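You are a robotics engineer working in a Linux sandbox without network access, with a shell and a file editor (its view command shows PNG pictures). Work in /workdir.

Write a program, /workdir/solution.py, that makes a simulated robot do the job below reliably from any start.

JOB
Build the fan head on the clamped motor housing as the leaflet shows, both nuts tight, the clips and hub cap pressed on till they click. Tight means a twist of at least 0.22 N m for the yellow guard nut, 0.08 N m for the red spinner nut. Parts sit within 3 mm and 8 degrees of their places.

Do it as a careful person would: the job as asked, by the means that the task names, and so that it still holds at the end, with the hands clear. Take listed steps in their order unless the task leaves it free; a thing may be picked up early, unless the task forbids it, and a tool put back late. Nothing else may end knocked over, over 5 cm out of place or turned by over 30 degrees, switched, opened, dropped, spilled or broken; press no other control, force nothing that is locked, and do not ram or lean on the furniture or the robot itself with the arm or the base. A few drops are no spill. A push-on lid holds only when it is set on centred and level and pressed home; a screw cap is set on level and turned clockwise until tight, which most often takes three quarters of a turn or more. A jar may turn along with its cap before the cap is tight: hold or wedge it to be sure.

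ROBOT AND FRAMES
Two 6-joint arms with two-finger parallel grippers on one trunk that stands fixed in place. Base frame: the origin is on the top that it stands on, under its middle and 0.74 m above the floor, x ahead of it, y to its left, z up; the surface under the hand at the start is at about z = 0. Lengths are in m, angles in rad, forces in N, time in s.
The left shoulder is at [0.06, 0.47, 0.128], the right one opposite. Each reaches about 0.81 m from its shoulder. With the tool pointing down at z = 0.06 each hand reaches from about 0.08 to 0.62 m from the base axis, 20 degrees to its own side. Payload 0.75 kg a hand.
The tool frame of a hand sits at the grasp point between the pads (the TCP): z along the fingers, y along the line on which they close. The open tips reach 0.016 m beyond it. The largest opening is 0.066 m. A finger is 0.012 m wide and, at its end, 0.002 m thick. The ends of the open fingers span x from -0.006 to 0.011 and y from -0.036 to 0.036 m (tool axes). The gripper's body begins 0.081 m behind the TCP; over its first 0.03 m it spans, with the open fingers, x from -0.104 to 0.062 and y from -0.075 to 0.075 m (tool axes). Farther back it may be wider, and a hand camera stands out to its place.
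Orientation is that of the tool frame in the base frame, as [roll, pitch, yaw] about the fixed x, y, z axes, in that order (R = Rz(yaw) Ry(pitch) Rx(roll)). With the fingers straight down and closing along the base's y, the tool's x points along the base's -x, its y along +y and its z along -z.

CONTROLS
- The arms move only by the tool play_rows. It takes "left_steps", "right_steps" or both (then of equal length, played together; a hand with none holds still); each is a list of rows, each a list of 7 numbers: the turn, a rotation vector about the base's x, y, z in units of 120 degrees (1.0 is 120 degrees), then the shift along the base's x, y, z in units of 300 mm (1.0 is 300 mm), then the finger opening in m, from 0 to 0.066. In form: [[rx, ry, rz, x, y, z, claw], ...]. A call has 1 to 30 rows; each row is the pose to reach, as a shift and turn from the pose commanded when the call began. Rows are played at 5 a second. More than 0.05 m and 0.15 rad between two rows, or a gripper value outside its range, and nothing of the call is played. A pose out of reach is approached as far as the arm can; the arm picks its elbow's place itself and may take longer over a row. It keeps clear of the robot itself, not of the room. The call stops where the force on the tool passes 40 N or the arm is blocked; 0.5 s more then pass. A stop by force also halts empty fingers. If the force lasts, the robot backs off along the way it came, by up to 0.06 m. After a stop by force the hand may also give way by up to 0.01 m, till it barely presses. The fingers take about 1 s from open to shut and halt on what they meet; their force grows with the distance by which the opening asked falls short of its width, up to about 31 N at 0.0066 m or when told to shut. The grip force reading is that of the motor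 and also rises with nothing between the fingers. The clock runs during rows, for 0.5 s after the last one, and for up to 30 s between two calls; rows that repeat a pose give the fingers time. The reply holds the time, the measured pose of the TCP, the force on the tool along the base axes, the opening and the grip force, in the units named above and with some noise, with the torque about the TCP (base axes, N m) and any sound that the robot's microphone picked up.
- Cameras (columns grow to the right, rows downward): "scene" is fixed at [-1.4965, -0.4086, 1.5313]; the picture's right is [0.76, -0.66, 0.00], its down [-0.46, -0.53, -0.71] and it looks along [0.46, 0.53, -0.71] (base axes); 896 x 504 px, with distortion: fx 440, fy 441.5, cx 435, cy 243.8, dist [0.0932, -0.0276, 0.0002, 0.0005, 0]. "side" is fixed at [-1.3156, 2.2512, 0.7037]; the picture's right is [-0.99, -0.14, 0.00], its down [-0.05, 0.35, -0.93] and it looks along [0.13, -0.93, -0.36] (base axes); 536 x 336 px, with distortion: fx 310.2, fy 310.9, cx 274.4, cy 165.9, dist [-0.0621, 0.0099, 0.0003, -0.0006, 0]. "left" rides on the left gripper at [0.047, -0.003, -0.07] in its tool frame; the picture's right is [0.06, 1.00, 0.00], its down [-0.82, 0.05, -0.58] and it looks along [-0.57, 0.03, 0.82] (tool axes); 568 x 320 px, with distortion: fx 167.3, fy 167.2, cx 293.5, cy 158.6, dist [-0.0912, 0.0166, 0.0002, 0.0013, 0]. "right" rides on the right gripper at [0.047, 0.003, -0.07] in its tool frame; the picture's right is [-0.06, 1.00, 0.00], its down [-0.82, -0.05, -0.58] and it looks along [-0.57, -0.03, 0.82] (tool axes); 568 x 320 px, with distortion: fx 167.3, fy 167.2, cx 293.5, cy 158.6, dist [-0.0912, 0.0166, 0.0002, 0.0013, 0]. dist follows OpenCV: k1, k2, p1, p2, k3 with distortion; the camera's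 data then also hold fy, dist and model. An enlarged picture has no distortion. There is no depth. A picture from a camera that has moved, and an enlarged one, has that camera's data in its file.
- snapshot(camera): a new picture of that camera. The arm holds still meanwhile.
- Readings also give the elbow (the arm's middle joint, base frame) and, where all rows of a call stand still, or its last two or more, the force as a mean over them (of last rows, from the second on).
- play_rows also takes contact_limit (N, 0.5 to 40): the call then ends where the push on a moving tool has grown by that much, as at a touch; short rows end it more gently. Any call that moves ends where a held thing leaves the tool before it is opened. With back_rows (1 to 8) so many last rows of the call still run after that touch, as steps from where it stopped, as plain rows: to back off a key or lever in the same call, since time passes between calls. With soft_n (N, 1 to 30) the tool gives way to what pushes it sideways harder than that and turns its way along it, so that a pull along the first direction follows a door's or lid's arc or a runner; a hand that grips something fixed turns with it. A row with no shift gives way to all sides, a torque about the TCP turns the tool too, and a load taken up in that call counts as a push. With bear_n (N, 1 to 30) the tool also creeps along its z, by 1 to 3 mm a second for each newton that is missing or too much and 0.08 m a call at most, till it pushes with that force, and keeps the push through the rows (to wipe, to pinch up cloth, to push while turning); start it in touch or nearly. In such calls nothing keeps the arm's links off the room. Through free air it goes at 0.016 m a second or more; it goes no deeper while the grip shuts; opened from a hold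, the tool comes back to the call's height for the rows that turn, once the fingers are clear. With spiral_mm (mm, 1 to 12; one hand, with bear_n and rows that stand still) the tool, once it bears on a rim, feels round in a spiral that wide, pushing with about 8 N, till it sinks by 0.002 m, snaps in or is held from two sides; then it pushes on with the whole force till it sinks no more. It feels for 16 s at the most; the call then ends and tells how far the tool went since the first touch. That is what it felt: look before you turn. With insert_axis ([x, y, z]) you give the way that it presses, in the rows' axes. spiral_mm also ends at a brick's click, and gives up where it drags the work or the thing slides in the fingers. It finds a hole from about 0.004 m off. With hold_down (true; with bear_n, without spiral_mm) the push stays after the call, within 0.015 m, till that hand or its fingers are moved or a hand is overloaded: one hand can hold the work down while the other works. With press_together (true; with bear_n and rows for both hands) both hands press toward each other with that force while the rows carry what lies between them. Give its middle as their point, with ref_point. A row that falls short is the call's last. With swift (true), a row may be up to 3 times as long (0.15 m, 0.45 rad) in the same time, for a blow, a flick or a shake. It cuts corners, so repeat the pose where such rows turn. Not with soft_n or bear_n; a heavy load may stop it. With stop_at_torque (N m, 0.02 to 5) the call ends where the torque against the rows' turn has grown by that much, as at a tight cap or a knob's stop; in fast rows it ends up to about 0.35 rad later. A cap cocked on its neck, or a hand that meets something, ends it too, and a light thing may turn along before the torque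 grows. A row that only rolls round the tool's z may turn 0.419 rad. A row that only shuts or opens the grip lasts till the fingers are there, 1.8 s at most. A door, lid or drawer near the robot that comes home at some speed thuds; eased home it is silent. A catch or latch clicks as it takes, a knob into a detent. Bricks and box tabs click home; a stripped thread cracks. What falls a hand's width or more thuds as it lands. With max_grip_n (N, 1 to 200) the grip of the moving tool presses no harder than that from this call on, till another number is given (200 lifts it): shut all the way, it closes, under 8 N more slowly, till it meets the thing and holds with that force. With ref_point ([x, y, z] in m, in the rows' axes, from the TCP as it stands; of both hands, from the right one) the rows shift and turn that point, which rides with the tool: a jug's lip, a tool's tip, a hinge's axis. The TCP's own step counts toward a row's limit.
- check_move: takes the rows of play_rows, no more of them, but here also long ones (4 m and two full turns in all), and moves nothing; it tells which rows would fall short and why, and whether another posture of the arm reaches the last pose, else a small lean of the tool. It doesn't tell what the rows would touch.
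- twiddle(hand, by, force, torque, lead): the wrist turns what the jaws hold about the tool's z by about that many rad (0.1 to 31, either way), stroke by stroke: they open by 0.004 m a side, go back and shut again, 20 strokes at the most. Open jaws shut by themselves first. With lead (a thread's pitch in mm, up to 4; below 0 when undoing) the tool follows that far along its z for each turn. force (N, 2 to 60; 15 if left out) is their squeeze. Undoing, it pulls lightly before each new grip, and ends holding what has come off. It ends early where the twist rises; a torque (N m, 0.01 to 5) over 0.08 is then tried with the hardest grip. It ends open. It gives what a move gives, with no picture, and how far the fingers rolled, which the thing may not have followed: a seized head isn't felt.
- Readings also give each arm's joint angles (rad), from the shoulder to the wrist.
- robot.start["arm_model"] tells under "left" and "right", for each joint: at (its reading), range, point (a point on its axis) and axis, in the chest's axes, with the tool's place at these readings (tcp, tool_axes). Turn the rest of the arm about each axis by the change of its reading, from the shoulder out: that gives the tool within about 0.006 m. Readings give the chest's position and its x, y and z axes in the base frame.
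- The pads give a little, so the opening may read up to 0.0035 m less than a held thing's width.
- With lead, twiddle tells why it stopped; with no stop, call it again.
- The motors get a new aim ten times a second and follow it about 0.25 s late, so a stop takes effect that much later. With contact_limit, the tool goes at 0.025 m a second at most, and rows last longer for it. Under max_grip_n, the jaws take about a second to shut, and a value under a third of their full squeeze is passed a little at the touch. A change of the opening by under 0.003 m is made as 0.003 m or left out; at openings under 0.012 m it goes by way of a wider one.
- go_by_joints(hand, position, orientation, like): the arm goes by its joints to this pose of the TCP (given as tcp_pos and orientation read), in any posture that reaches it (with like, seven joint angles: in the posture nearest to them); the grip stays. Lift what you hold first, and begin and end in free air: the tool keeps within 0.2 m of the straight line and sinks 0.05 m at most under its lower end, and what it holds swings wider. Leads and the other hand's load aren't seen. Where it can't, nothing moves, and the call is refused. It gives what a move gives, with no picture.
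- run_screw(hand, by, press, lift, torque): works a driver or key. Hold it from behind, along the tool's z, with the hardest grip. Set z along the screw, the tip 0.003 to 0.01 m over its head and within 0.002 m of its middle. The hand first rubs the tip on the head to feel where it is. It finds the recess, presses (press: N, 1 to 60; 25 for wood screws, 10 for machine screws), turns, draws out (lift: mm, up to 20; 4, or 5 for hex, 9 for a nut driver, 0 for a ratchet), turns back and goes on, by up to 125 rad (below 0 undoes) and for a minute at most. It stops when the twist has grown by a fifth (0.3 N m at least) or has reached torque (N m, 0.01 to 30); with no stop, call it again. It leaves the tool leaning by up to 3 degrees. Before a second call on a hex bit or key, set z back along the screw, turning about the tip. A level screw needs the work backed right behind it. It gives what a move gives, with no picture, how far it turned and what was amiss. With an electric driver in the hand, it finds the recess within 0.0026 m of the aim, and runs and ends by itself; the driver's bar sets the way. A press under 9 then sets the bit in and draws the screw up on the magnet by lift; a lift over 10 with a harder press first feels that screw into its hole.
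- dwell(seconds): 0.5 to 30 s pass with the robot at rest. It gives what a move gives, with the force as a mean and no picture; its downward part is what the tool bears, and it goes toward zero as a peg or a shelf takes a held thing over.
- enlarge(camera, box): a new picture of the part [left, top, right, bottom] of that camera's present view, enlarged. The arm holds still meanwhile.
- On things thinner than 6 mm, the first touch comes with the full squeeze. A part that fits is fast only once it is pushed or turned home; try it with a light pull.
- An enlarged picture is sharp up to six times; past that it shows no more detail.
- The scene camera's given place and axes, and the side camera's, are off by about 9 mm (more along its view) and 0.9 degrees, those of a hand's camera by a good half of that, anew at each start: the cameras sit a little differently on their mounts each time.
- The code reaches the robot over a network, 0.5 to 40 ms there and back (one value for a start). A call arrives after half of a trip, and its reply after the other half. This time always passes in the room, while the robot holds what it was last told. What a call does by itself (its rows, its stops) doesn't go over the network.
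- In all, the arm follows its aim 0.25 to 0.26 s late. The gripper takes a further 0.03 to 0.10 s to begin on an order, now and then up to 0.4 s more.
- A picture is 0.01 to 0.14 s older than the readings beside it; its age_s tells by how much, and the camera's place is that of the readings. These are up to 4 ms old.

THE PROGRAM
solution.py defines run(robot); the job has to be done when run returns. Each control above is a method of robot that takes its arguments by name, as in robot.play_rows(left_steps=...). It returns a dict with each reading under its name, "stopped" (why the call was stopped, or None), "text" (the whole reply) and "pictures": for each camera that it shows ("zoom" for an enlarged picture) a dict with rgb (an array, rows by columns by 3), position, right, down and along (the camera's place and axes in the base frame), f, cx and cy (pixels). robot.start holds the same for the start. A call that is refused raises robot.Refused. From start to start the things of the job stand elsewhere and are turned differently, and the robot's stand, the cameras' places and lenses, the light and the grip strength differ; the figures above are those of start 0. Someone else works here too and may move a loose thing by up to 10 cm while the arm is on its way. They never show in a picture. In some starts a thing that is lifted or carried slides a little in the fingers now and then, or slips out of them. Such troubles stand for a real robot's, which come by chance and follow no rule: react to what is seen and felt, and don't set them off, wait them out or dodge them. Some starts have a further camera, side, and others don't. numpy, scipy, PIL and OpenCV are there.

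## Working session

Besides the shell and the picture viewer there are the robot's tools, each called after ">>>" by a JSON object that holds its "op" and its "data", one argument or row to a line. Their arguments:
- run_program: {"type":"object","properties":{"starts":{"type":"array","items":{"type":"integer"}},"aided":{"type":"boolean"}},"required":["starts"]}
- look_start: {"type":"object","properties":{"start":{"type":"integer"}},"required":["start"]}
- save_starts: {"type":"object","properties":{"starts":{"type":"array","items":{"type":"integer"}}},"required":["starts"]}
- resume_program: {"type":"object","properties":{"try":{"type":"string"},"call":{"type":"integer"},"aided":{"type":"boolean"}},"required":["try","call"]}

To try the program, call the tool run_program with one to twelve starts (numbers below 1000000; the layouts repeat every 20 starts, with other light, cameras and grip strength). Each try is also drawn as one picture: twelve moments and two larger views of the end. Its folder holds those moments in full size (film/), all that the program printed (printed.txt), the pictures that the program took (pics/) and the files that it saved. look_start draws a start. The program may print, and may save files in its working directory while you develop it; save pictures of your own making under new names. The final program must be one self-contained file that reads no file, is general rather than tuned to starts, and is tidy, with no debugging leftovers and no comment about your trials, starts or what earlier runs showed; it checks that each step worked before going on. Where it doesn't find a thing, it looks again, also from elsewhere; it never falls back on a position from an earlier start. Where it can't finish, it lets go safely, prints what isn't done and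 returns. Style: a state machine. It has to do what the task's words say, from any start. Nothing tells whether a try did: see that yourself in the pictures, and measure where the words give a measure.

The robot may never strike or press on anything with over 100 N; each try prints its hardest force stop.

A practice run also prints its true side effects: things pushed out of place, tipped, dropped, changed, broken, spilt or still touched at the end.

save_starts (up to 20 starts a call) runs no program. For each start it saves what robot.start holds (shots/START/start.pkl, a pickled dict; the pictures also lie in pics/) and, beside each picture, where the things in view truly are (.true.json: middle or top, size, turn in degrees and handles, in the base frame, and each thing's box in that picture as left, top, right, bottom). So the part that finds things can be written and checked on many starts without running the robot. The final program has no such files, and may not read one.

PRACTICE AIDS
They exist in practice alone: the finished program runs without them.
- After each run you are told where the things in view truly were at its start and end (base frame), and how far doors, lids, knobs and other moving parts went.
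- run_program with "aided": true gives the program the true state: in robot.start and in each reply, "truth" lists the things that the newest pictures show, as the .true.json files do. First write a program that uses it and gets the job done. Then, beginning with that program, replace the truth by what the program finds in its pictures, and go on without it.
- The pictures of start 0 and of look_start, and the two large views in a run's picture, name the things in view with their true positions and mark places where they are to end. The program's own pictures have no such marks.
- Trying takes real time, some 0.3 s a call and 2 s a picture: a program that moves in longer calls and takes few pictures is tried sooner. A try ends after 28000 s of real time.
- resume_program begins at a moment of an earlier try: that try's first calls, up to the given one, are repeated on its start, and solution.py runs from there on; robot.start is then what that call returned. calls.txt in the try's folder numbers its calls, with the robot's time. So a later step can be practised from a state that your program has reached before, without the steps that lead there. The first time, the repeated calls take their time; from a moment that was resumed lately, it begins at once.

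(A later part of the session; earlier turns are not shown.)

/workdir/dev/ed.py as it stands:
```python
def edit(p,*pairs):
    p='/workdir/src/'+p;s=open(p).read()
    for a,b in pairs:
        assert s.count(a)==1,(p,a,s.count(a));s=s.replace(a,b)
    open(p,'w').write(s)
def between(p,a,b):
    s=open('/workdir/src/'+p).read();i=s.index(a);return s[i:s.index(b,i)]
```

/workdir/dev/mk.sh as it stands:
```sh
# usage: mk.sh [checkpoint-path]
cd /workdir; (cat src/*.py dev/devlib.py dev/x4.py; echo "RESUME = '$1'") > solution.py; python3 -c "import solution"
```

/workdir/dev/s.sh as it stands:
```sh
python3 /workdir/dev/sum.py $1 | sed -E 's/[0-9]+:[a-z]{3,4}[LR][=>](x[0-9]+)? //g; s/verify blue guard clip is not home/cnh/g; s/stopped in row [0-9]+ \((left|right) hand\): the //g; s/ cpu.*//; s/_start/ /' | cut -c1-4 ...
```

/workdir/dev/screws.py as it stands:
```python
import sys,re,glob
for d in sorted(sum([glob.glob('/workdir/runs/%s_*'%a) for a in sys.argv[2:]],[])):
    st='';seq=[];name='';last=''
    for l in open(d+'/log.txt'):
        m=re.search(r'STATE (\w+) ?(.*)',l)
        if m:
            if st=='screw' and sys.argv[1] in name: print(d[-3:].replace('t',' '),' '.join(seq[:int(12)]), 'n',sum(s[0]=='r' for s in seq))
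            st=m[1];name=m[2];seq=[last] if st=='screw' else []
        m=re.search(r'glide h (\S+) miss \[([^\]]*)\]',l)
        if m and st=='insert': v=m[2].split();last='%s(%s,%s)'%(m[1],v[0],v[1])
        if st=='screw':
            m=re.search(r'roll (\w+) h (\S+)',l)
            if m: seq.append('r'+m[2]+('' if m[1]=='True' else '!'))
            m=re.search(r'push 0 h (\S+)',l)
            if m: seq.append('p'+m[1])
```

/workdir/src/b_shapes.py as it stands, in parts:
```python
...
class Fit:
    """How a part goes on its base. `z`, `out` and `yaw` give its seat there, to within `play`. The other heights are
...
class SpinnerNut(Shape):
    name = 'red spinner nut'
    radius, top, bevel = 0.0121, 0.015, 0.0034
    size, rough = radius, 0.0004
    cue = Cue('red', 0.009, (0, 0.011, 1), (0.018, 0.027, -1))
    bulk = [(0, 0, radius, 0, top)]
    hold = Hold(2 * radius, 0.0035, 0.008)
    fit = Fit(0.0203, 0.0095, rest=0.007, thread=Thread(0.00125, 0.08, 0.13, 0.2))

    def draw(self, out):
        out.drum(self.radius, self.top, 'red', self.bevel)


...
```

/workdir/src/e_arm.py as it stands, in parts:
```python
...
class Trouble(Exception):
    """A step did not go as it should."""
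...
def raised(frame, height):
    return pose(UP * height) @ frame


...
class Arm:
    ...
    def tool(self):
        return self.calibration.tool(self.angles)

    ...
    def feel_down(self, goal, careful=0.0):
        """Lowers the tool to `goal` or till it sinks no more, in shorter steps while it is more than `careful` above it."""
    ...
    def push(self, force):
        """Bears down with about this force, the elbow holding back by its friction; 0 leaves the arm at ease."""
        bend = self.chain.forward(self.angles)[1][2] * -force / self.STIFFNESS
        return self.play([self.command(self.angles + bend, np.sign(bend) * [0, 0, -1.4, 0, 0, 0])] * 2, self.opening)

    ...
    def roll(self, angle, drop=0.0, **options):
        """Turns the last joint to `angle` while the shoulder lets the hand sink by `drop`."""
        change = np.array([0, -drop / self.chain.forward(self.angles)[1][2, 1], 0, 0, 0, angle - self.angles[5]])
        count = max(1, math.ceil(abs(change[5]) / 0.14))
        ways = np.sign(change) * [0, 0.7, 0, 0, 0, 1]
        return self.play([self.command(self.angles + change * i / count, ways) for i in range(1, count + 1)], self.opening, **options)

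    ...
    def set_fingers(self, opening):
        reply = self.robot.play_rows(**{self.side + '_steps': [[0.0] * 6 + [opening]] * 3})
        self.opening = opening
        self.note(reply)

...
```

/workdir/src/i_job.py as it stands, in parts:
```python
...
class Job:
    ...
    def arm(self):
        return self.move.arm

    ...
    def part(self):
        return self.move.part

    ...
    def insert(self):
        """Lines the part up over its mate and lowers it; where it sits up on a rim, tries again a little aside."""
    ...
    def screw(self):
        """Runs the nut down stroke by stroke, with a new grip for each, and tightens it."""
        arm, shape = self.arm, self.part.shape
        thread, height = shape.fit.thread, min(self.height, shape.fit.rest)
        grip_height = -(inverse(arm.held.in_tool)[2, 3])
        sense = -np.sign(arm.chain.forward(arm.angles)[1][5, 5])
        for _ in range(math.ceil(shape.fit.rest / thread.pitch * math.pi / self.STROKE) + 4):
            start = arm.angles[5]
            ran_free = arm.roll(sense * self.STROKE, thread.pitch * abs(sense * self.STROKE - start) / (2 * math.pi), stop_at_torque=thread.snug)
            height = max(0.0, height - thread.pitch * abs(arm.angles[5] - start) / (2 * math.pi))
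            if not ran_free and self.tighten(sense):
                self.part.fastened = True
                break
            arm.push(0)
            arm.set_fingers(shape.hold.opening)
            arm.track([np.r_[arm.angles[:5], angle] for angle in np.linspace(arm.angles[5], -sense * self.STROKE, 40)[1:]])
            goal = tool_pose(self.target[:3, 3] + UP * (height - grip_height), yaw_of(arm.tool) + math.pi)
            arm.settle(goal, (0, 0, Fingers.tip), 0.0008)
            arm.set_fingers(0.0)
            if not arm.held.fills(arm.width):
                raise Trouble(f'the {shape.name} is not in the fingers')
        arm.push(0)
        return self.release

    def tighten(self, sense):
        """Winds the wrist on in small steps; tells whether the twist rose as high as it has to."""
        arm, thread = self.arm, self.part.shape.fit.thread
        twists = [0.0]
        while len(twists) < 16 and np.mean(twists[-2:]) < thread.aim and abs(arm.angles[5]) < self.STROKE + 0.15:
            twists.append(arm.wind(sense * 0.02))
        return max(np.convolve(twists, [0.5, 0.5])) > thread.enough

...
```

```bash
cd /workdir && ls runs/044_start107 | grep -v "^s[0-9]\|^ck_\|^p[0-9]"; sed -n 259,266p runs/044_start103/calls.txt | cut -c1-400; awk '/STATE insert red/{p=1} p' runs/044_start107/log.txt | cut -c1-150 | head -24; awk '/STATE screw red/{p=1} p' runs/043_start92/log.txt | cut -c1-150 | head -16;  python3 dev/screws.py yellow 042 043 044
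```

```text
calls.txt
film
film.png
log.txt
pics
printed.txt
solution.py
track.pkl
259 434.6 s play_rows
260 436.3 s play_rows
261 438.3 s play_rows
262 442.8 s play_rows
263 443.7 s play_rows
264 445.1 s play_rows
265 451.6 s play_rows
266 454.9 s play_rows
[233 414] STATE insert red spinner nut
[234 416]   glide h 15.1 miss [-1.1  0.8  0.6] [-0.6 -0.3 -2.7] F [ 0.3  0.6 -1.7] w 23.6
[235 416] regard red spinner nut 0.80 0.79 n 32/50 moved [ 0.1 -0.   0.   0.   0.1 -0.2]
[236 416] look teal rotor 0.90 n 57/133 moved [-0.2  0.1  0.2  2.7  2.3 -2.7]
[239 421]   trim h 16.6 miss [-0.3 -0.1  1.3] [4.6 1.6 2.3] F [ 6.4 11.2  4.5]
[240 423]   glide h 11.3 miss [-1.  -0.6  0.2] [-0.5 -0.3  1.9] F [ -5.4 -10.2  -5.9] w 23.6
[241 425]   glide h 6.3 miss [0.5 0.6 0.5] [-0.5 -0.3  1.8] F [1.4 4.  0.1] w 23.6
[241 425] STATE screw red spinner nut
[242 431]   roll True h 6.5 q 2.60 T 0.08 F [-2.6 -5.9 -1.5] w 23.6
[243 432]   push 0 h 10.3 F [ -7.4 -14.6  -8. ] at [306.4 -21.4 145.7]  w 23.6
[244 434]   fingers 36.8
[247 445]   glide h 5.4 miss [ 1.5 -0.9 -0.4] [-0.8 -4.1  1.3] F [-0.2  0.  -2.6] w 36.8
[250 450]   trim h 5.0 miss [ 0.4  0.7 -0.8] [1.2 0.9 1.2] F [ 7.5 13.6  4.9]
[251 452]   fingers 23.6
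[253 461]   roll True h 4.6 q 2.59 T 0.06 F [ 0.1 -0.9  1.1] w 23.2
[254 462]   push 0 h 5.1 F [ 0.  -1.5  0.4] at [306.5 -21.7 140.5]  w 23.2
[255 463]   fingers 36.4
[257 473]   trim h 6.4 miss [-0.4 -0.1  1.7] [-4.9 -3.9 -0. ] F [-4.5 -9.8 -4.8]
[258 474]   fingers 23.2
[260 486]   roll True h 6.3 q 2.59 T 0.05 F [1.5 4.5 3.3] w 23.2
[261 487]   push 0 h 6.3 F [-0.5 -2.9 -0.2] at [306.3 -21.8 141.7]  w 23.2
[262 488]   fingers 36.4
[265 500]   glide h 2.9 miss [-0.1 -0.4 -0.8] [-0.8 -2.1  0.7] F [ 1.1  1.2 -2.1] w 36.4
[265 500]   trim h 2.9 miss [-0.2 -0.4 -0.8] [-0.8 -2.1  0.7] F [ 1.1  1.2 -2.1]
[219 366] STATE screw red spinner nut
[220 369]   roll True h 5.8 q -2.59 T 0.05 F [ 4.2 -6.6  3.9] w 23.9
[221 370]   push 0 h 5.4 F [  5.8 -11.9   2.8] at [311.3 -18.3 142. ]  w 23.9
[222 372]   fingers 36.1
[225 383]   glide h 6.7 miss [-1.7 -0.8  0.4] [ 1.8  5.9 -0.9] F [-3.7  7.2 -4.1] w 36.1
[227 387]   trim h 11.0 miss [ 0.  -0.8  4.7] [ 8.7  8.2 -1.2] F [ 5.  -9.6  4.3]
[228 388]   glide h 8.2 miss [-0.9  0.2  1.9] [ 0.9  1.9 -0.9] F [-6.5 11.5 -4.8] w 36.1
[230 392]   trim h 8.3 miss [ 0.2 -0.1  2. ] [ 6.9  2.1 -3.1] F [  5.1 -10.3   4.2]
[231 393]   fingers 23.9
[233 403]   roll True h 6.6 q -2.59 T 0.02 F [-3.8  6.5 -0.1] w 23.9
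[234 404]   push 0 h 12.2 F [ 3.5 -5.2  2.7] at [310.6 -18.4 148.8]  w 23.9
[235 405]   fingers 35.7
[238 417]   glide h 8.7 miss [-0.2 -0.5  3.4] [0.9 3.9 0.1] F [-7.  14.  -5.8] w 35.7
[239 419]   glide h 6.5 miss [ 1.2 -0.5  1.2] [4.9 2.  0.1] F [-5.8 11.3 -6.2] w 35.7
[243 426]   trim h 11.1 miss [ 0.  -0.3  5.8] [ 1.8  3.9 -0. ] F [-8.4 15.8 -5.1]
[244 427]   glide h 2.5 miss [ 0.1 -0.2 -2.8] [ 0.  -0.2  0.3] F [  6.8 -11.4   3.1] w 35.7
 73 8.1(0.2,0.1) r7.2 p7.2 r5.6 p5.6 r2.8 p2.8 r1.5 p1.5 r1.8! p1.8 n 5
 77 8.2(0.3,0.) r7.3 p7.3 r4.7 p4.7 r4.0 p4.0 r2.5 p2.5 r2.6! p2.7 n 5
 80 8.7(0.4,-0.3) r7.9 p7.9 r4.5 p4.5 r5.9 p6.0 r1.7 p1.8 r-0.7! p-0.8 n 5
 81 7.5(-0.2,-0.1) r6.5 p6.6 r3.9 p4.0 r3.5 p3.6 r1.1 p1.2 r1.1! p1.1 n 5
 82 7.9(0.4,0.1) r6.7 p6.7 r5.4 p5.3 r2.3 p2.4 r2.5 p2.5 r1.9! p1.9 n 5
 83 8.1(0.8,0.1) r6.8 p6.8 r5.2 p5.2 r0.7 p0.8 r1.7 p1.8 r1.1! p1.3 n 5
 84 7.9(0.1,-0.6) r6.8 p6.7 r3.6 p3.5 r2.7 p2.6 r1.9 p1.8 r-1.0! p-1.0 n 5
 85 8.8(0.2,-0.3) r7.1 p7.2 r5.1 p5.1 r5.5 p5.6 r0.4 p0.5 r1.4! p1.4 n 5
 86 7.7(-0.2,0.5) r6.9 p7.1 r5.0 p5.1 r3.4 p3.5 r-0.4 p-0.3 r0.5! p0.5 n 5
 87 8.5(0.,-0.2) r7.1 p7.2 r5.9 p5.9 r3.5 p3.6 r0.1 p0.2 r1.0! p1.1 n 5
 88 8.9(0.1,0.4) r6.7 p6.7 r5.2 p5.2 r2.5 p2.6 r1.0 p1.0 r1.2! p1.2 n 5
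 89 8.5(0.3,-0.1) r7.5 p7.6 r5.2 p5.2 r3.8 p3.8 r1.9 p1.9 r1.2! p1.1 n 5
 90 7.8(0.4,0.1) r6.6 p6.7 r4.7 p4.8 r3.8 p3.9 r-0.3 p-0.2 r0.9! p0.9 n 5
 91 7.8(-0.4,-0.1) r6.6 p6.6 r6.0 p6.1 r2.2 p2.3 r1.9 p1.9 r0.4! p0.4 n 5
 92 8.8(-0.,0.3) r7.0 p7.0 r6.9 p6.9 r2.2 p2.2 r0.9 p0.9 r1.3! p1.1 n 5
 93 8.2(0.1,0.7) r7.0 p7.0 r5.2 p5.2 r3.1 p3.0 r1.6 p1.7 r0.9! p0.9 n 5
 94 8.2(0.1,0.4) r7.6 p7.5 r5.8 p5.9 r2.9 p2.8 r1.9 p1.8 r-0.2! p-0.2 n 5
 95 7.9(-0.,-0.5) r6.8 p6.8 r5.5 p5.5 r1.1 p1.1 r0.4 p0.5 r0.9! p0.9 n 5
 96 8.4(-0.5,0.2) r7.6 p7.6 r4.5 p4.6 r3.7 p3.7 r0.4 p0.5 r0.7! p0.7 n 5
 97 8.9(-0.4,-0.3) r9.2 p9.5 r6.1 p6.1 r4.0 p4.0 r2.6 p2.6 r0.3! p0.3 n 5
 98 8.1(-0.8,-0.1) r7.3 p7.2 r6.6 p6.7 r5.5 p5.5 r1.2 p1.2 r-1.1! p-1.1 n 5
 99 7.1(-0.1,0.3) r6.2 p6.2 r4.8 p4.8 r1.2 p1.1 r0.2 p0.2 r1.2! p1.2 n 5
100 7.5(1.2,-0.1) r6.8 p6.9 r6.0 p6.1 r0.2 p0.2 r0.9 p1.0 r-1.2! p-1.2 n 5
101 8.9(-0.1,0.4) r9.1 p10.0 r4.4 p4.5 r1.8 p1.8 r1.3 p1.4 r-0.7! p-0.7 n 5
102 7.4(-0.6,0.3) r6.6 p6.6 r3.6 p3.6 r1.7 p1.6 r-0.4 p-0.5 r0.0! p-0.2 n 5
103 8.5(0.4,-0.6) r7.2 p7.2 r5.2 p5.3 r2.5 p2.6 r-0.4 p-0.3 r0.8! p0.8 n 5
104 8.3(0.5,-0.2) r7.1 p7.0 r5.7 p5.6 r2.3 p2.2 r1.1 p1.0 r-1.0! p-1.1 n 5
105 7.9(0.6,0.3) r7.0 p7.1 r5.2 p5.2 r4.0 p4.1 r0.5 p0.6 r1.0! p1.0 n 5
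106 8.2(-0.2,0.1) r6.9 p7.0 r4.3 p4.5 r4.3 p4.4 r0.4 p0.5 r1.2! p1.2 n 5
107 8.4(0.5,0.4) r7.6 p7.6 r1.4 p1.4 r2.5 p2.5 r0.7 p0.8 r0.3! p0.3 n 5
108 8.1(0.1,0.) r6.6 p6.6 r3.7 p3.8 r1.4 p1.3 r0.6 p0.7 r1.2! p1.2 n 5
109 8.7(-0.2,0.4) r7.4 p7.4 r4.7 p4.7 r4.1 p4.1 r0.5 p0.5 r-0.2! p-0.3 n 5
110 6.8(0.,0.3) r5.9 p5.9 r5.2 p5.3 r1.5 p1.6 r0.5 p0.6 r1.7! p1.6 n 5
111 8.0(-0.2,-0.9) r7.1 p7.2 r5.8 p5.8 r4.7 p4.7 r1.4 p1.5 r1.2! p1.2 n 5
```

```bash
cd /workdir && python3 - <<'E'
import sys
sys.path.insert(0,'/workdir/dev')
from ed import *
edit('b_shapes.py',("fit = Fit(0.0203, 0.0095, rest=0.007,","fit = Fit(0.0203, 0.0095, rest=0.0053,"))
edit('i_job.py',
(between('i_job.py',"        for _ in range(math.ceil(shape.fit.rest","            arm.set_fingers(shape.hold.opening)\n            arm.track"),
'''        for _ in range(math.ceil(shape.fit.mouth / thread.pitch * math.pi / self.STROKE) + 2):
            start, level = arm.angles[5], arm.tool[2, 3]
            ran_free = arm.roll(sense * self.STROKE, thread.pitch * abs(sense * self.STROKE - start) / (2 * math.pi), stop_at_torque=thread.snug)
            height = max(0.0, height - thread.pitch * abs(arm.angles[5] - start) / (2 * math.pi))
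            if ran_free:
                arm.feel_down(raised(arm.tool, level - arm.tool[2, 3]))     # a nut that has not caught rises with the hand
            else:
                self.part.fastened = self.tighten(sense)
                arm.push(0)
                if self.part.fastened:
                    break
'''),
('''                raise Trouble(f'the {shape.name} is not in the fingers')
        arm.push(0)
        return self.release''','''                raise Trouble(f'the {shape.name} is not in the fingers')
        return self.release'''))
E
sed -n '/def screw/,/def tighten/p' src/i_job.py; sh dev/mk.sh; sed -n '/^\[347 /,/^\[385 /p' runs/044_start101/log.txt | cut -c1-150
```

```text
    def screw(self):
        """Runs the nut down stroke by stroke, with a new grip for each, and tightens it."""
        arm, shape = self.arm, self.part.shape
        thread, height = shape.fit.thread, min(self.height, shape.fit.rest)
        grip_height = -(inverse(arm.held.in_tool)[2, 3])
        sense = -np.sign(arm.chain.forward(arm.angles)[1][5, 5])
        for _ in range(math.ceil(shape.fit.mouth / thread.pitch * math.pi / self.STROKE) + 2):
            start, level = arm.angles[5], arm.tool[2, 3]
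            ran_free = arm.roll(sense * self.STROKE, thread.pitch * abs(sense * self.STROKE - start) / (2 * math.pi), stop_at_torque=thread.snug)
            height = max(0.0, height - thread.pitch * abs(arm.angles[5] - start) / (2 * math.pi))
            if ran_free:
                arm.feel_down(raised(arm.tool, level - arm.tool[2, 3]))     # a nut that has not caught rises with the hand
            else:
                self.part.fastened = self.tighten(sense)
                arm.push(0)
                if self.part.fastened:
                    break
            arm.set_fingers(shape.hold.opening)
            arm.track([np.r_[arm.angles[:5], angle] for angle in np.linspace(arm.angles[5], -sense * self.STROKE, 40)[1:]])
            goal = tool_pose(self.target[:3, 3] + UP * (height - grip_height), yaw_of(arm.tool) + math.pi)
            arm.settle(goal, (0, 0, Fingers.tip), 0.0008)
            arm.set_fingers(0.0)
            if not arm.held.fills(arm.width):
                raise Trouble(f'the {shape.name} is not in the fingers')
        return self.release

    def tighten(self, sense):
[347 682] look red spinner nut 1.00 n 48/48 moved [-0.6 -0.  -1.   4.7 -0.9 -0.1]
[347 682] HOME red spinner nut [ 0.3  0.7 -0.6] [0.  7.1]
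[347 682] STATE choose 
[347 682] MOVE white front guard right effort 0.4 from [ 363.3 -239.3   -0.1] to seat lean -0.15 
[347 682] STATE measure white front guard
[349 688] look grey rear guard 0.95 n 175/232 moved [ 0.5 -1.5 -0.5 -0.4  0.8  2.4]
[351 691] look grey rear guard 0.94 n 161/232 moved [ 0.  -0.4 -0.4 -2.6  0.8 -1.6]
[353 694] look grey rear guard 0.92 n 172/232 moved [ 0.1 -0.5 -0.4 -3.9 -1.3  0. ]
[353 694] STATE approach white front guard
[355 698] look white front guard 0.91 n 98/154 moved [-0.  -0.2 -0.3 -1.   0.3 -0.1]
[356 700]   glide  miss [-0.2 -0.8  0. ] [-0.4 -1.7 -3.8] F [ 0.  -0.7 -1.1] w 45.5
[357 700] look white front guard 0.89 n 68/121 moved [ 0.2 -0.2 -0.3 -1.5  1.8 -0.3]
[357 700] STATE grasp white front guard
[358 703]   glide  miss [-0.4  0.8  0. ] [ 0.1  3.5 -1.5] F [ 1.6  1.6 -0.7] w 45.5
[358 703]   trim  miss [-0.4  0.8  0. ] [ 0.1  3.5 -1.5] F [ 1.6  1.6 -0.7]
[359 704]   fingers 32.8
[360 704] regard white front guard 0.85 0.87 n 54/107 moved [-0.2  0.2 -0.2  1.1  1.  -1.7]
[360 704]   held [10.7 -0.  59.2] [-147.9   -0.1 -989. ]
[360 704] STATE lift white front guard
[361 706]   glide  miss [ 0.7  1.1 -1.6] [ 1.   1.8 -3.8] F [ 6.5  5.6 -0.2] w 32.8
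[362 706] regard white front guard 0.82 0.83 n 50/105 moved [ 0.   0.  -0.   0.3 -0.  -0.1]
[362 706]   held [10.7  0.  59.2] [-147.7   -0.3 -989. ]
[362 706] STATE carry white front guard
[363 709] REPLY play_rows stopped in row 6 (right hand): the held thing left the tool; the commanded pose is now the measured one None []
[363 709] TROUBLE carry the right arm was stopped on its way
[363 709] STATE recover white front guard
[364 710]   push 0  F [-1.9 -1.6 -0.7] at [ 363.4 -236.6  149.7]  w 0.0
[365 711]   fingers 45.5
[366 714]   glide  miss [-0.2  0.  -2.6] [ 1.5  3.1 -3.1] F [1.8 1.9 0.6] w 45.5
[366 714] STATE choose 
[369 716] spot white front guard 0.43 0.98 0.97 0.97 0.42 n 154/168 moved [  4.3   1.3  -0.2  -1.5   1.5 297.8]
[369 716] MOVE white front guard right effort 0.4 from [ 364.8 -242.4   -0. ] to seat lean -0.15 
[369 716] STATE measure white front guard
[371 720] look grey rear guard 0.95 n 176/232 moved [ 0.4 -1.1 -0.5  0.9  0.9  2. ]
[373 722] look grey rear guard 0.92 n 161/232 moved [-0.1 -0.3 -0.4 -2.8  0.8 -1.7]
[375 725] look grey rear guard 0.92 n 168/232 moved [ 0.1 -0.3 -0.3 -3.6 -1.1  0.2]
[375 725] STATE approach white front guard
[377 729] look white front guard 0.94 n 101/156 moved [-0.3  0.4 -0.3  0.8  2.   0.4]
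[378 732]   glide  miss [-0.7  0.3  2.1] [ 1.9 -2.1  0.5] F [ 2.   0.6 -0.8] w 45.5
[379 732] look white front guard 0.91 n 71/123 moved [ 0.3 -0.  -0.4 -1.3  1.  -0.4]
[379 732] STATE grasp white front guard
[380 734]   glide  miss [-0.8 -0.9  1.1] [ 1.5 -0.1  3.1] F [ 2.2  0.  -2.1] w 45.5
[380 734]   trim  miss [-0.8 -0.9  1.1] [ 1.5 -0.1  3.1] F [ 2.2  0.  -2.1]
[381 735]   fingers 32.6
[382 735] regard white front guard 0.83 0.83 n 52/108 moved [ 0.5  0.2 -0.5  0.5 -0.2  0.1]
[382 735]   held [ 9.6  0.1 60.5] [-153.    -1.4 -988.2]
[382 735] STATE lift white front guard
[383 738]   glide  miss [-0.5 -0.2 -1.1] [-0.7  3.8 -1. ] F [ 6.1  2.9 -0.3] w 32.6
[384 738] regard white front guard 0.81 0.79 n 51/108 moved [ 0.   0.1 -0.1  1.1 -0.2  0.2]
[384 738]   held [ 9.6  0.1 60.6] [-152.1   -2.  -988.4]
[384 738] STATE carry white front guard
[386 742] regard white front guard 0.62 0.62 n 39/108 moved [-0.  -0.  -0.   0.4  0.1 -0.1]
[386 742]   held [ 9.6  0.1 60.6] [-152.    -2.4 -988.4]
[386 742] STATE insert white front guard
[387 745]   glide h 16.3 miss [ 0.2 -0.8 -1.7] [ 1.3 -0.8  1.1] F [-3.6 -6.5 -3.7] w 32.6
[388 745] regard white front guard 0.73 0.75 n 47/108 moved [ 0.1 -0.1  0.1  0.8 -0.2  0.6]
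[388 745] look nothing to see
[390 748]   trim h 18.5 miss [-0.1 -0.1  2.2] [-2.4 -3.1  2.4] F [-3.9 -7.8 -4.2]
[391 750]   glide h 11.4 miss [-0.8 -1.  -1.7] [ 0.4  7.6 -3. ] F [-6.1 -8.4 -5.9] w 32.6
[392 752]   glide h 7.7 miss [0.6 0.3 1.8] [-1.  -3.4 -1. ] F [-2.  -3.5 -3.2] w 32.6
[393 754]   glide h -0.2 miss [0.4 0.5 1.1] [ 0.9 -3.3 -1.1] F [0.3 2.5 1.2] w 32.6
[393 754] STATE release white front guard
[394 756]   fingers 41.6
[395 758]   glide  miss [-0.8 -0.5 -0.2] [ 1.5  5.2 -2.2] F [-1.7 -3.8 -2.4] w 41.6
[395 758] STATE verify white front guard
[396 758] look white front guard 0.89 n 85/139 moved [ 0.3  0.6 -0.1  2.  -2.4  1. ]
[396 758] HOME white front guard [0.4 0.9 0.4] [-1.1 -3.7]
[396 758] STATE choose 
[396 758] MOVE blue guard clip right effort 1.4 from [ 342.3 -428.6   -0. ] to seat lean 0.00 
[396 758] STATE approach blue guard clip
[398 764] look blue guard clip 0.85 n 77/91 moved [-0.7 -2.1  0.3 -1.1 -1.1 -0.4]
[399 766]   glide  miss [ 0.4  0.2 -0.1] [ 1.1  1.3 -0.7] F [ 2.2  2.2 -1.2] w 26.6
[400 766] look blue guard clip 0.84 n 77/92 moved [ 0.1 -0.1 -0.   0.9 -0.3 -0. ]
[400 766] STATE grasp blue guard clip
[401 769]   glide  miss [ 0.2 -0.3  0.7] [-0.9 -3.6  1. ] F [-3.6 -0.5 -0.7] w 26.6
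[401 769]   trim  miss [ 0.2 -0.3  0.7] [-0.9 -3.6  1. ] F [-3.6 -0.5 -0.7]
[402 770]   fingers 14.1
[403 770] regard blue guard clip 0.86 0.86 n 63/93 moved [ 0.3 -0.  -0.1 -0.5  1.4 -0. ]
[403 770]   held [ 3.3  0.1 20.9] [   -3.1     1.1 -1000. ]
[403 770] STATE lift blue guard clip
[404 772]   glide  miss [-1.   1.   0.2] [-1.   2.9 -0.6] F [ 2.2 -0.6 -1.2] w 14.1
[405 772] regard blue guard clip 0.81 0.76 n 58/93 moved [ 0.  -0.  -0.1 -1.   0.2  0. ]
[405 772]   held [ 3.2  0.1 20.9] [   -3.6     2.  -1000. ]
[405 772] STATE carry blue guard clip
[407 778] regard blue guard clip 0.69 0.70 n 50/94 moved [ 0.2  0.  -0.6 -3.9  6.5 -0.1]
[407 778]   held [ 3.2  0.1 21. ] [   -4.3     2.  -1000. ]
[407 778] STATE insert blue guard clip
[408 780]   glide h 38.5 miss [-0.8  0.2  0.6] [-2.3 -2.4 -2.3] F [-0.8  0.2  0. ] w 14.1
[409 780] look guard pin 0.71 n 46/65 moved [-0.5 -0.4  0.7  0.1 -5.  -6.5]
[410 782]   glide h 29.4 miss [ 0.8  0.2 -0.7] [0.  1.1 3.5] F [ 0.5  1.2 -2.5] w 14.1
[411 784]   glide h 14.9 miss [-0.4  0.5  0.9] [ 0.7 -1.2  0.1] F [-1.8 -1.6 -1.2] w 14.1
[412 784] regard blue guard clip 0.72 0.70 n 51/93 moved [ 0.   0.  -0.  -0.7  0.9 -0. ]
[413 784] look guard pin 0.60 n 39/71 moved [ 0.5 -0.1 -0.5 -0.9  1.4  1.2]
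[417 791]   trim h 15.6 miss [ 0.  -0.3  0.5] [3.  2.9 2.2] F [0.3 0.7 0.5]
[418 793]   glide h 9.6 miss [-0.5 -0.9 -0.5] [1.2 4.6 1.5] F [ 0.1 -1.4 -1.1] w 14.1
[419 795]   glide h 4.5 miss [0.  0.3 0.4] [1.5 2.4 0.7] F [1.  2.1 1.2] w 14.1
[420 797]   glide h 0.2 miss [-0.3  0.1  1.2] [-0.2  1.3  1.9] F [1.1 3.5 5. ] w 14.1
[420 797] STATE press blue guard clip
[421 798]   push 8 h 0.3 F [-0.8 -4.6  3.2] at [240.4 -89.7 126.7]  w 14.1
[422 798]   push 12 h 0.4 F [-0.2 -6.7  5.6] at [240.5 -89.9 126.7]  w 14.1
[423 799]   push 15 h 0.1 F [ 2.8  1.1 14.3] at [240.5 -90.  126.4]  w 14.1
[424 800] REPLY play_rows None snap []
[424 800]   push 18 h -0.9 F [ 6.3  6.  19. ] at [241.2 -90.6 125.4] snap w 14.1
[425 801]   push 0 h -1.0 F [ 0.9  1.7 -2.9] at [241.1 -90.4 125.3] snap w 14.1
[425 801] STATE release blue guard clip
[426 803]   fingers 23.1
[427 805]   glide  miss [ 0.5  1.  -0.4] [0.8 0.8 1.9] F [2.7 6.9 3.6] w 23.1
[427 805] STATE verify blue guard clip
[428 805] look blue guard clip 0.76 n 71/93 moved [-1.   0.  -0.6 -2.8 -0.9 -0. ]
[428 805] HOME blue guard clip [-1.  -0.5 -0.1] [-1.9  1.2]
[428 805] STATE choose 
[428 805] MOVE blue guard clip right effort 2.0 from [ 499.1 -219.1    0. ] to seat lean 0.00 
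[428 805] STATE approach blue guard clip
[430 811] look blue guard clip 0.82 n 75/92 moved [-0.1  0.1 -0.2  0.5 -0.1  0.1]
[431 814]   glide  miss [ 0.5 -0.1 -0.5] [-0.3 -0.3  1.1] F [-2.5 -1.9 -1.1] w 27.1
[432 814] look blue guard clip 0.83 n 77/93 moved [ 0.5 -0.2 -0.3 -0.4  1.2  0. ]
[432 814] STATE grasp blue guard clip
[433 816]   glide  miss [-1.1  0.2 -0.3] [ 0.4  4.4 -4.1] F [-3.7 -2.  -2.2] w 27.1
[433 816]   trim  miss [-1.1  0.1 -0.3] [ 0.4  4.4 -4.1] F [-3.7 -2.  -2.2]
[434 817]   fingers 14.1
[435 817] regard blue guard clip 0.69 0.63 n 53/94 moved [-1.5 -0.1  0.  -1.3  1.  -1.7]
[435 817]   held [ 3.3  0.1 20.1] [    4.      0.8 -1000. ]
[435 817] STATE lift blue guard clip
[436 820]   glide  miss [ 0.3  0.1 -2. ] [-3.9  2.8 -0.6] F [5.9 3.4 0. ] w 14.1
[437 820] regard blue guard clip 0.73 0.81 n 58/94 moved [  0.1   0.2  -0.7 -10.5  -0.    0.9]
[437 820]   held [ 3.3  0.1 20.2] [    3.3     0.6 -1000. ]
[437 820] STATE carry blue guard clip
[439 824] regard blue guard clip 0.81 0.81 n 60/94 moved [-0.   0.1 -0.1 -1.1  0.3 -0. ]
[439 824]   held [ 3.2  0.1 20.2] [    2.3     0.3 -1000. ]
[439 824] STATE insert blue guard clip
[440 826]   glide h 38.7 miss [ 0.3 -0.6  0.7] [ 2.2 -2.6 -2.9] F [-4.4 -6.3 -4.2] w 14.1
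[441 826] look guard pin 0.56 n 36/64 moved [-0.   0.6  1.  -2.4 -2.  -8.2]
[442 828]   glide h 29.2 miss [-0.8 -0.4 -0.8] [-2.7 -0.3 -3.8] F [-3.3 -2.8 -3.4] w 14.1
[443 830]   glide h 13.3 miss [ 0.5  0.8 -0.7] [-2.5 -1.2 -3.2] F [-1.7 -0.5 -1.7] w 14.1
[444 830] regard blue guard clip 0.84 0.83 n 65/94 moved [-0.  -0.   0.1 -1.3 -0.2 -0. ]
[445 830] look guard pin 0.48 n 29/71 moved [-0.  -0.3  0.5  0.2 -1.1 -4.6]
[446 832]   trim h 12.3 miss [-0.3 -0.2 -1. ] [-5.3  1.  -2.8] F [ 3.7  5.4 -0.9]
[447 834]   glide h 7.0 miss [0.3 0.4 0.1] [1.3 0.3 3.6] F [ 0.  -0.5 -2.8] w 14.1
[448 836]   glide h 0.9 miss [-0.5 -1.2 -0.6] [-4.6  5.2  0.2] F [-6.1 -7.7 -4.1] w 14.1
[448 836] STATE press blue guard clip
[449 837]   push 8 h 1.0 F [-1.5 -6.3 -0.1] at [387.2 -88.2 126.9]  w 14.1
[450 838]   push 12 h -0.3 F [ -4.2 -10.9   4.4] at [387.4 -88.1 125.7]  w 14.1
[451 839] REPLY play_rows None snap []
[451 839]   push 15 h -1.1 F [ 0.  -4.8 12.2] at [388.1 -88.6 124.9] snap w 14.1
[452 840]   push 0 h -1.2 F [ -8.6 -12.1  -9.7] at [388.1 -88.3 124.8] snap w 14.1
[452 840] STATE release blue guard clip
[453 841]   fingers 23.1
[454 843]   glide  miss [ 0.6  0.6 -1.5] [-0.2 -0.3 -1.1] F [6.3 7.3 2.6] w 23.1
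[454 843] STATE verify blue guard clip
[455 843] look blue guard clip 0.84 n 78/93 moved [-1.3 -0.7 -1.3 -7.7  1.  -0. ]
[455 843] HOME blue guard clip [-0.3 -0.7 -0.9] [-3.   4.6]
[455 843] STATE choose 
[455 843] MOVE blue guard clip right effort 5.1 from [ 456.7 -106.6   -0. ] to seat lean -0.30 
[455 843] STATE approach blue guard clip
[457 848] look blue guard clip 0.85 n 79/93 moved [ 0.1 -0.4 -0.3  0.6  1.1  0.1]
[458 850]   glide  miss [-0.7 -0.4  1. ] [-7.1  3.5 -0.6] F [-9.7 -7.1 -3.1] w 27.1
[459 850] look blue guard clip 0.88 n 83/94 moved [ 0.3 -0.2 -0.1  0.7  0.9 -0.1]
[459 850] STATE grasp blue guard clip
[460 852]   glide  miss [0.2 0.1 0.2] [-1.9  1.8  4. ] F [ 2.3  2.9 -0.6] w 27.1
[460 852]   trim  miss [0.2 0.1 0.2] [-1.9  1.8  4. ] F [ 2.3  2.9 -0.6]
[461 854]   fingers 13.2
[462 854] regard blue guard clip 0.99 0.99 n 67/94 moved [ 0.7 -0.6 -0.1 -0.2  0.5  0.6]
[462 854]   held [ 6.9  0.1 21.1] [-291.6    1.5 -956.5]
[462 854] STATE lift blue guard clip
[463 856]   glide  miss [ 0.2  0.2 -1.6] [-2.3  0.9 -5.4] F [ 3.2  0.  -1.2] w 13.2
[464 856] regard blue guard clip 0.94 0.96 n 64/94 moved [-0.3  0.3 -0.3  4.7  6.6  0.3]
[464 856]   held [ 6.8  0.2 21.2] [-289.9    0.7 -957.1]
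[464 856] STATE carry blue guard clip
[466 862] regard blue guard clip 0.88 0.90 n 60/94 moved [-0.2  0.3 -0.4  1.5  3.3  1.4]
[466 862]   held [ 6.7  0.1 21.3] [-289.3    0.1 -957.3]
[466 862] STATE insert blue guard clip
[467 864]   glide h 38.1 miss [ 0.3 -1.1  0.1] [-2.6  3.7  0.1] F [ -5.6 -12.6  -5.8] w 13.2
[468 864] look guard pin 0.67 n 37/55 moved [-0.5 -0.8  0.3 -0.6  0.3 19.1]
[469 866]   glide h 28.8 miss [ 0.6  0.5 -1.2] [-0.7  0.4  1.1] F [ 1.5  2.5 -0.7] w 13.2
[470 868]   glide h 9.8 miss [ 0.6  0.3 -4.2] [-2.3  3.3  3.2] F [3.9 8.2 0.1] w 13.2
[471 868] regard blue guard clip 0.90 0.88 n 61/94 moved [ 0.  -0.  -0.  -1.2 -0.9 -0. ]
[472 868] look guard pin 0.69 n 27/49 moved [-0.1  0.2 -0.5 -0.1 -0.2 -3.2]
[477 877]   trim h 11.4 miss [-0.1 -0.4 -0.6] [-4.3  3.6  5.6] F [ 6.7 16.1  3.8]
[478 879]   glide h 6.2 miss [0.2 0.6 0.3] [1.9 0.1 0.2] F [ 6.5 14.7  5.7] w 13.2
[479 881]   glide h 5.5 miss [ 0.2 -0.3  4.8] [ 3.4 -1.8 -3.1] F [ -6.7 -14.2  -4.7] w 13.2
[480 883]   glide h 38.6 miss [-0.6 -0.7  0.6] [-2.8  4.1  0.1] F [-1.9 -4.6 -1.9] w 13.2
[481 883] look guard pin 0.75 n 41/55 moved [-0.3 -0.7  0.1 -0.3  1.2 24.4]
[482 885]   glide h 29.3 miss [-1.   0.7 -0.7] [-0.4  1.9 -2.7] F [-2.3 -5.2 -3.7] w 13.2
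[483 887]   glide h 13.6 miss [ 0.2  1.4 -0.4] [1.2 0.9 3.3] F [ 5.7 14.1  4.6] w 13.2
[484 887] regard blue guard clip 0.90 0.90 0.90 n 60/94 moved [-0.   0.  -0.  -0.4 -0.3  0. ]
[485 887] look guard pin 0.64 n 29/50 moved [-0.2  0.3 -0.6 -0.5  0.5 -1.2]
[488 892]   trim h 15.9 miss [-0.  -0.2  2.2] [-3.   2.2 -0.7] F [3.7 7.7 2.4]
[489 894]   glide h 9.7 miss [ 0.1  0.6 -0.7] [ 3.3 -1.5  4.1] F [ 5.6 12.9  3.2] w 13.2
[490 896]   glide h 2.4 miss [ 0.3 -0.8 -1.8] [-2.8  2.4 -1. ] F [-3.1 -9.2 -4.4] w 13.2
[490 896] STATE press blue guard clip
[491 897]   push 8 h 0.8 F [0.5 9.  5.6] at [237.1  59.2 128.1]  w 13.2
[492 898]   push 12 h 0.6 F [-1.   7.2 12. ] at [236.6  59.2 127.8]  w 13.2
[493 899]   push 15 h 0.6 F [-2.4  4.4 13.7] at [235.8  59.3 127.7]  w 13.2
[494 900] REPLY play_rows None snap []
[494 900]   push 18 h -0.3 F [-3.6  1.2 12.4] at [235.9  59.5 126.8] snap w 13.2
[495 901]   push 0 h -0.5 F [ 4.6 13.   3.1] at [235.7  59.4 126.6] snap w 13.2
[495 901] STATE release blue guard clip
[496 902]   fingers 23.1
[497 905]   glide  miss [-0.1 -0.3 -2.3] [-0.5 -0.1 -2.1] F [2.8 6.3 0.6] w 23.1
[497 905] STATE verify blue guard clip
[498 905] look blue guard clip 0.77 n 72/94 moved [-0.2 -1.1 -0.7 -1.4 -3.7 -0. ]
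[498 905] HOME blue guard clip [-0.5 -0.4 -0.3] [-0.8  0.4]
[498 905] STATE choose 
[498 905] MOVE blue guard clip right effort 5.7 from [ 219.8 -155.2   -0. ] to seat lean -0.45 
[498 905] STATE approach blue guard clip
[501 914] look blue guard clip 0.82 n 77/94 moved [ 0.  -1.1 -0.7 -0.1 -1.4 -0.2]
[502 916]   glide  miss [-1.   0.6 -0.6] [ 1.3 -0.5 -1.1] F [-0.8 -1.2 -1.9] w 27.3
[503 916] look blue guard clip 0.89 n 84/94 moved [-0.3 -0.  -0.4  0.8 -2.2  0. ]
[503 916] STATE grasp blue guard clip
[504 919]   glide  miss [-0.4 -2.1 -0.6] [ 4.  -0.1 -2. ] F [ 0.  -2.5 -1.8] w 27.3
[507 924]   trim  miss [ 0.7 -0.8  0.4] [2.  0.7 0.5] F [ 0.  -3.1 -2.1]
[508 925]   fingers 13.6
[509 925] regard blue guard clip 0.80 0.78 n 55/95 moved [ 0.1 -0.6 -0.5  2.4 -0.6  1.1]
[509 925]   held [ 8.3  0.2 21.7] [-431.9   -1.6 -901.9]
[509 925] STATE lift blue guard clip
[510 928]   glide  miss [-0.4  0.2 -0.8] [-1.2  4.7 -0.7] F [ 0.4  1.1 -3.2] w 13.6
[511 928] regard blue guard clip 0.74 0.75 n 52/95 moved [ 0.4  0.2 -0.2  4.4 -7.2  0.1]
[511 928]   held [ 8.2  0.1 21.8] [-430.6   -1.4 -902.5]
[511 928] STATE carry blue guard clip
[513 934] regard blue guard clip 0.81 0.80 n 56/95 moved [ 0.1  0.  -0.1 -0.3  0.2 -0. ]
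[513 934]   held [ 8.2  0.1 21.9] [-430.9   -1.2 -902.4]
[513 934] STATE insert blue guard clip
[514 936]   glide h 36.5 miss [ 0.   0.3 -1.5] [-4.7  1.7 -2.7] F [0.7 3.2 0.4] w 13.6
[515 936] look guard pin 0.78 n 42/54 moved [  0.3   0.5   0.6  -0.3  -0.9 -34.1]
[516 938]   glide h 23.9 miss [ 1.  -0.3 -6.1] [ 3.   3.9 -0.4] F [ 9.7 17.   4.1] w 13.6
[517 939]   glide h 12.8 miss [ 0.8  0.2 -1.2] [2.2 1.1 2.6] F [-0.2  0.2 -2. ] w 13.6
[518 939] regard blue guard clip 0.80 0.75 n 55/95 moved [ 0.   0.1 -0.1  0.   0.9 -0. ]
[519 939] look guard pin 0.89 n 42/49 moved [-0.2  0.1 -1.4 -2.6  1.8 -6.5]
[524 948]   trim h 13.4 miss [-0.6 -0.3 -0.1] [-4.4  7.   0.5] F [ 4.7 10.7  2.2]
[525 950]   glide h 6.8 miss [-0.5 -0.9 -1.2] [ 3.9  0.5 -0.8] F [-5.  -7.9 -4.5] w 13.6
[526 952]   glide h 0.8 miss [-0.1 -0.5 -0.4] [ 1.5 -1.5  2.5] F [-4.  -6.8 -2.9] w 13.6
[526 952] STATE press blue guard clip
[527 953]   push 8 h 0.3 F [ 3.6 -0.5  6.1] at [386.7  59.1 128.6]  w 13.6
[528 954]   push 12 h 0.2 F [6.9 2.9 7.9] at [386.6  57.8 128.5]  w 13.2
[529 955] REPLY play_rows None snap []
[529 955]   push 15 h -0.3 F [10.7  7.9  6.1] at [387.1  57.  128. ] snap w 13.2
[530 956]   push 0 h -0.5 F [ 8.6 15.9  3.4] at [386.8  57.4 127.7] snap w 13.2
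[530 956] STATE release blue guard clip
[531 957]   fingers 23.1
[532 959]   glide  miss [-0.3 -0.3  0.6] [ 1.6  4.3 -0.9] F [ -7.  -10.5  -4.8] w 23.1
[532 959] STATE verify blue guard clip
[533 959] look blue guard clip 0.74 n 70/94 moved [-0.2 -0.4 -0.7  1.3  6.3 -0.1]
[533 959] HOME blue guard clip [ 0.1 -0.4 -0.4] [ 6.2 -1.4]
[533 959] STATE choose 
[533 959] MOVE teal hub cap right effort 2.0 from [ 211.9 -393.8   -0. ] to seat lean 0.30 
[533 959] STATE approach teal hub cap
[536 967] look teal hub cap 0.78 n 69/88 moved [-0.4  0.8 -0.6 -0.5  0.2 -0.2]
[537 970]   glide  miss [0.3 0.1 1.2] [-3.3 -5.8  1.9] F [ 1.8 -1.3  1.7] w 55.2
[538 970] look teal hub cap 0.80 n 70/88 moved [ 0.2  0.3 -0.3 -0.3  1.2  0.2]
[538 970] STATE grasp teal hub cap
[539 972]   glide  miss [-0.3  0.1  0.3] [-1.7 -4.8 -2.8] F [-0.3 -1.3 -1.8] w 55.2
[539 972]   trim  miss [-0.2  0.1  0.2] [-1.7 -4.8 -2.8] F [-0.3 -1.3 -1.8]
[540 974]   fingers 41.6
[541 974] regard teal hub cap 0.72 0.73 n 61/88 moved [ 0.3  0.3 -0.4  1.7  7.5 -1.2]
[541 974]   held [-0.1  0.2 21.4] [ 290.8    0.2 -956.8]
[541 974] STATE lift teal hub cap
[542 976]   glide  miss [ 1.1 -0.2  0.2] [ 1.9  1.5 -6.1] F [ 1.6  1.4 -0.3] w 41.6
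[543 976] regard teal hub cap 0.73 0.73 n 61/88 moved [ 0.  -0.   0.  -0.5  0.3 -0. ]
[543 976]   held [-0.1  0.2 21.3] [ 290.5    0.7 -956.9]
[543 976] STATE carry teal hub cap
[545 982] regard teal hub cap 0.71 0.70 n 59/88 moved [ 0.1 -0.  -0.2  0.3  0.3 -0. ]
[545 982]   held [-0.2  0.1 21.5] [ 290.3    0.3 -957. ]
[545 982] STATE insert teal hub cap
[546 984]   glide h 15.2 miss [-0.  -0.9 -0.5] [ 2.  -3.3 -3.1] F [ -6.7 -10.6  -5.8] w 41.6
[547 984] regard teal hub cap 0.66 0.65 n 55/88 moved [ 0.   0.  -0.1  0.2 -0.2 -0. ]
[548 984] look white front guard 0.65 n 31/127 moved [-0.2  0.1 -0.2 -1.8 -1.1  1.5]
[550 987]   trim h 16.6 miss [-0.4 -0.1  1.3] [ 1.3  1.6 -2.2] F [-0.7 -1.  -0.6]
[551 989]   glide h 12.1 miss [ 0.3 -0.1  1.1] [-1.9  0.6  2.8] F [-4.7 -6.2 -3.1] w 41.6
[552 991]   glide h 7.6 miss [-0.6  1.   0.9] [-4.7  2.4  2.2] F [6.9 9.5 5. ] w 41.6
[553 994]   glide h 0.2 miss [-0.4 -0.1  1.3] [-2.3  7.3  2.1] F [0.4 0.  1. ] w 41.6
[553 994] STATE press teal hub cap
[554 994]   push 8 h 0.1 F [ 4.7 11.7 15.7] at [317.8 -19.3 161.9]  w 41.6
[555 995] REPLY play_rows None snap []
[555 995]   push 12 h -1.0 F [ 1.3  8.2 13.9] at [318.  -20.1 161. ] snap w 41.6
[556 996]   push 0 h -1.2 F [10.5 15.4  7.8] at [317.8 -20.2 160.8] snap w 41.6
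[556 996] STATE release teal hub cap
[557 998]   fingers 50.6
[558 1000]   glide  miss [-0.3 -0.8 -2.1] [ 4.4 -1.6 -0.3] F [-6.1 -9.2 -6.5] w 50.6
[558 1000] STATE verify teal hub cap
[559 1000] look teal hub cap 0.75 n 66/88 moved [ 1.3 -0.1 -1.2  5.3  4.8  0.3]
[559 1000] HOME teal hub cap [ 0.2 -0.9 -0.7] [-1.4 -6.4]
[559 1000] STATE choose 
[559 1000] STATE finish teal hub cap
[560 1005] cpu 30.734588491
```

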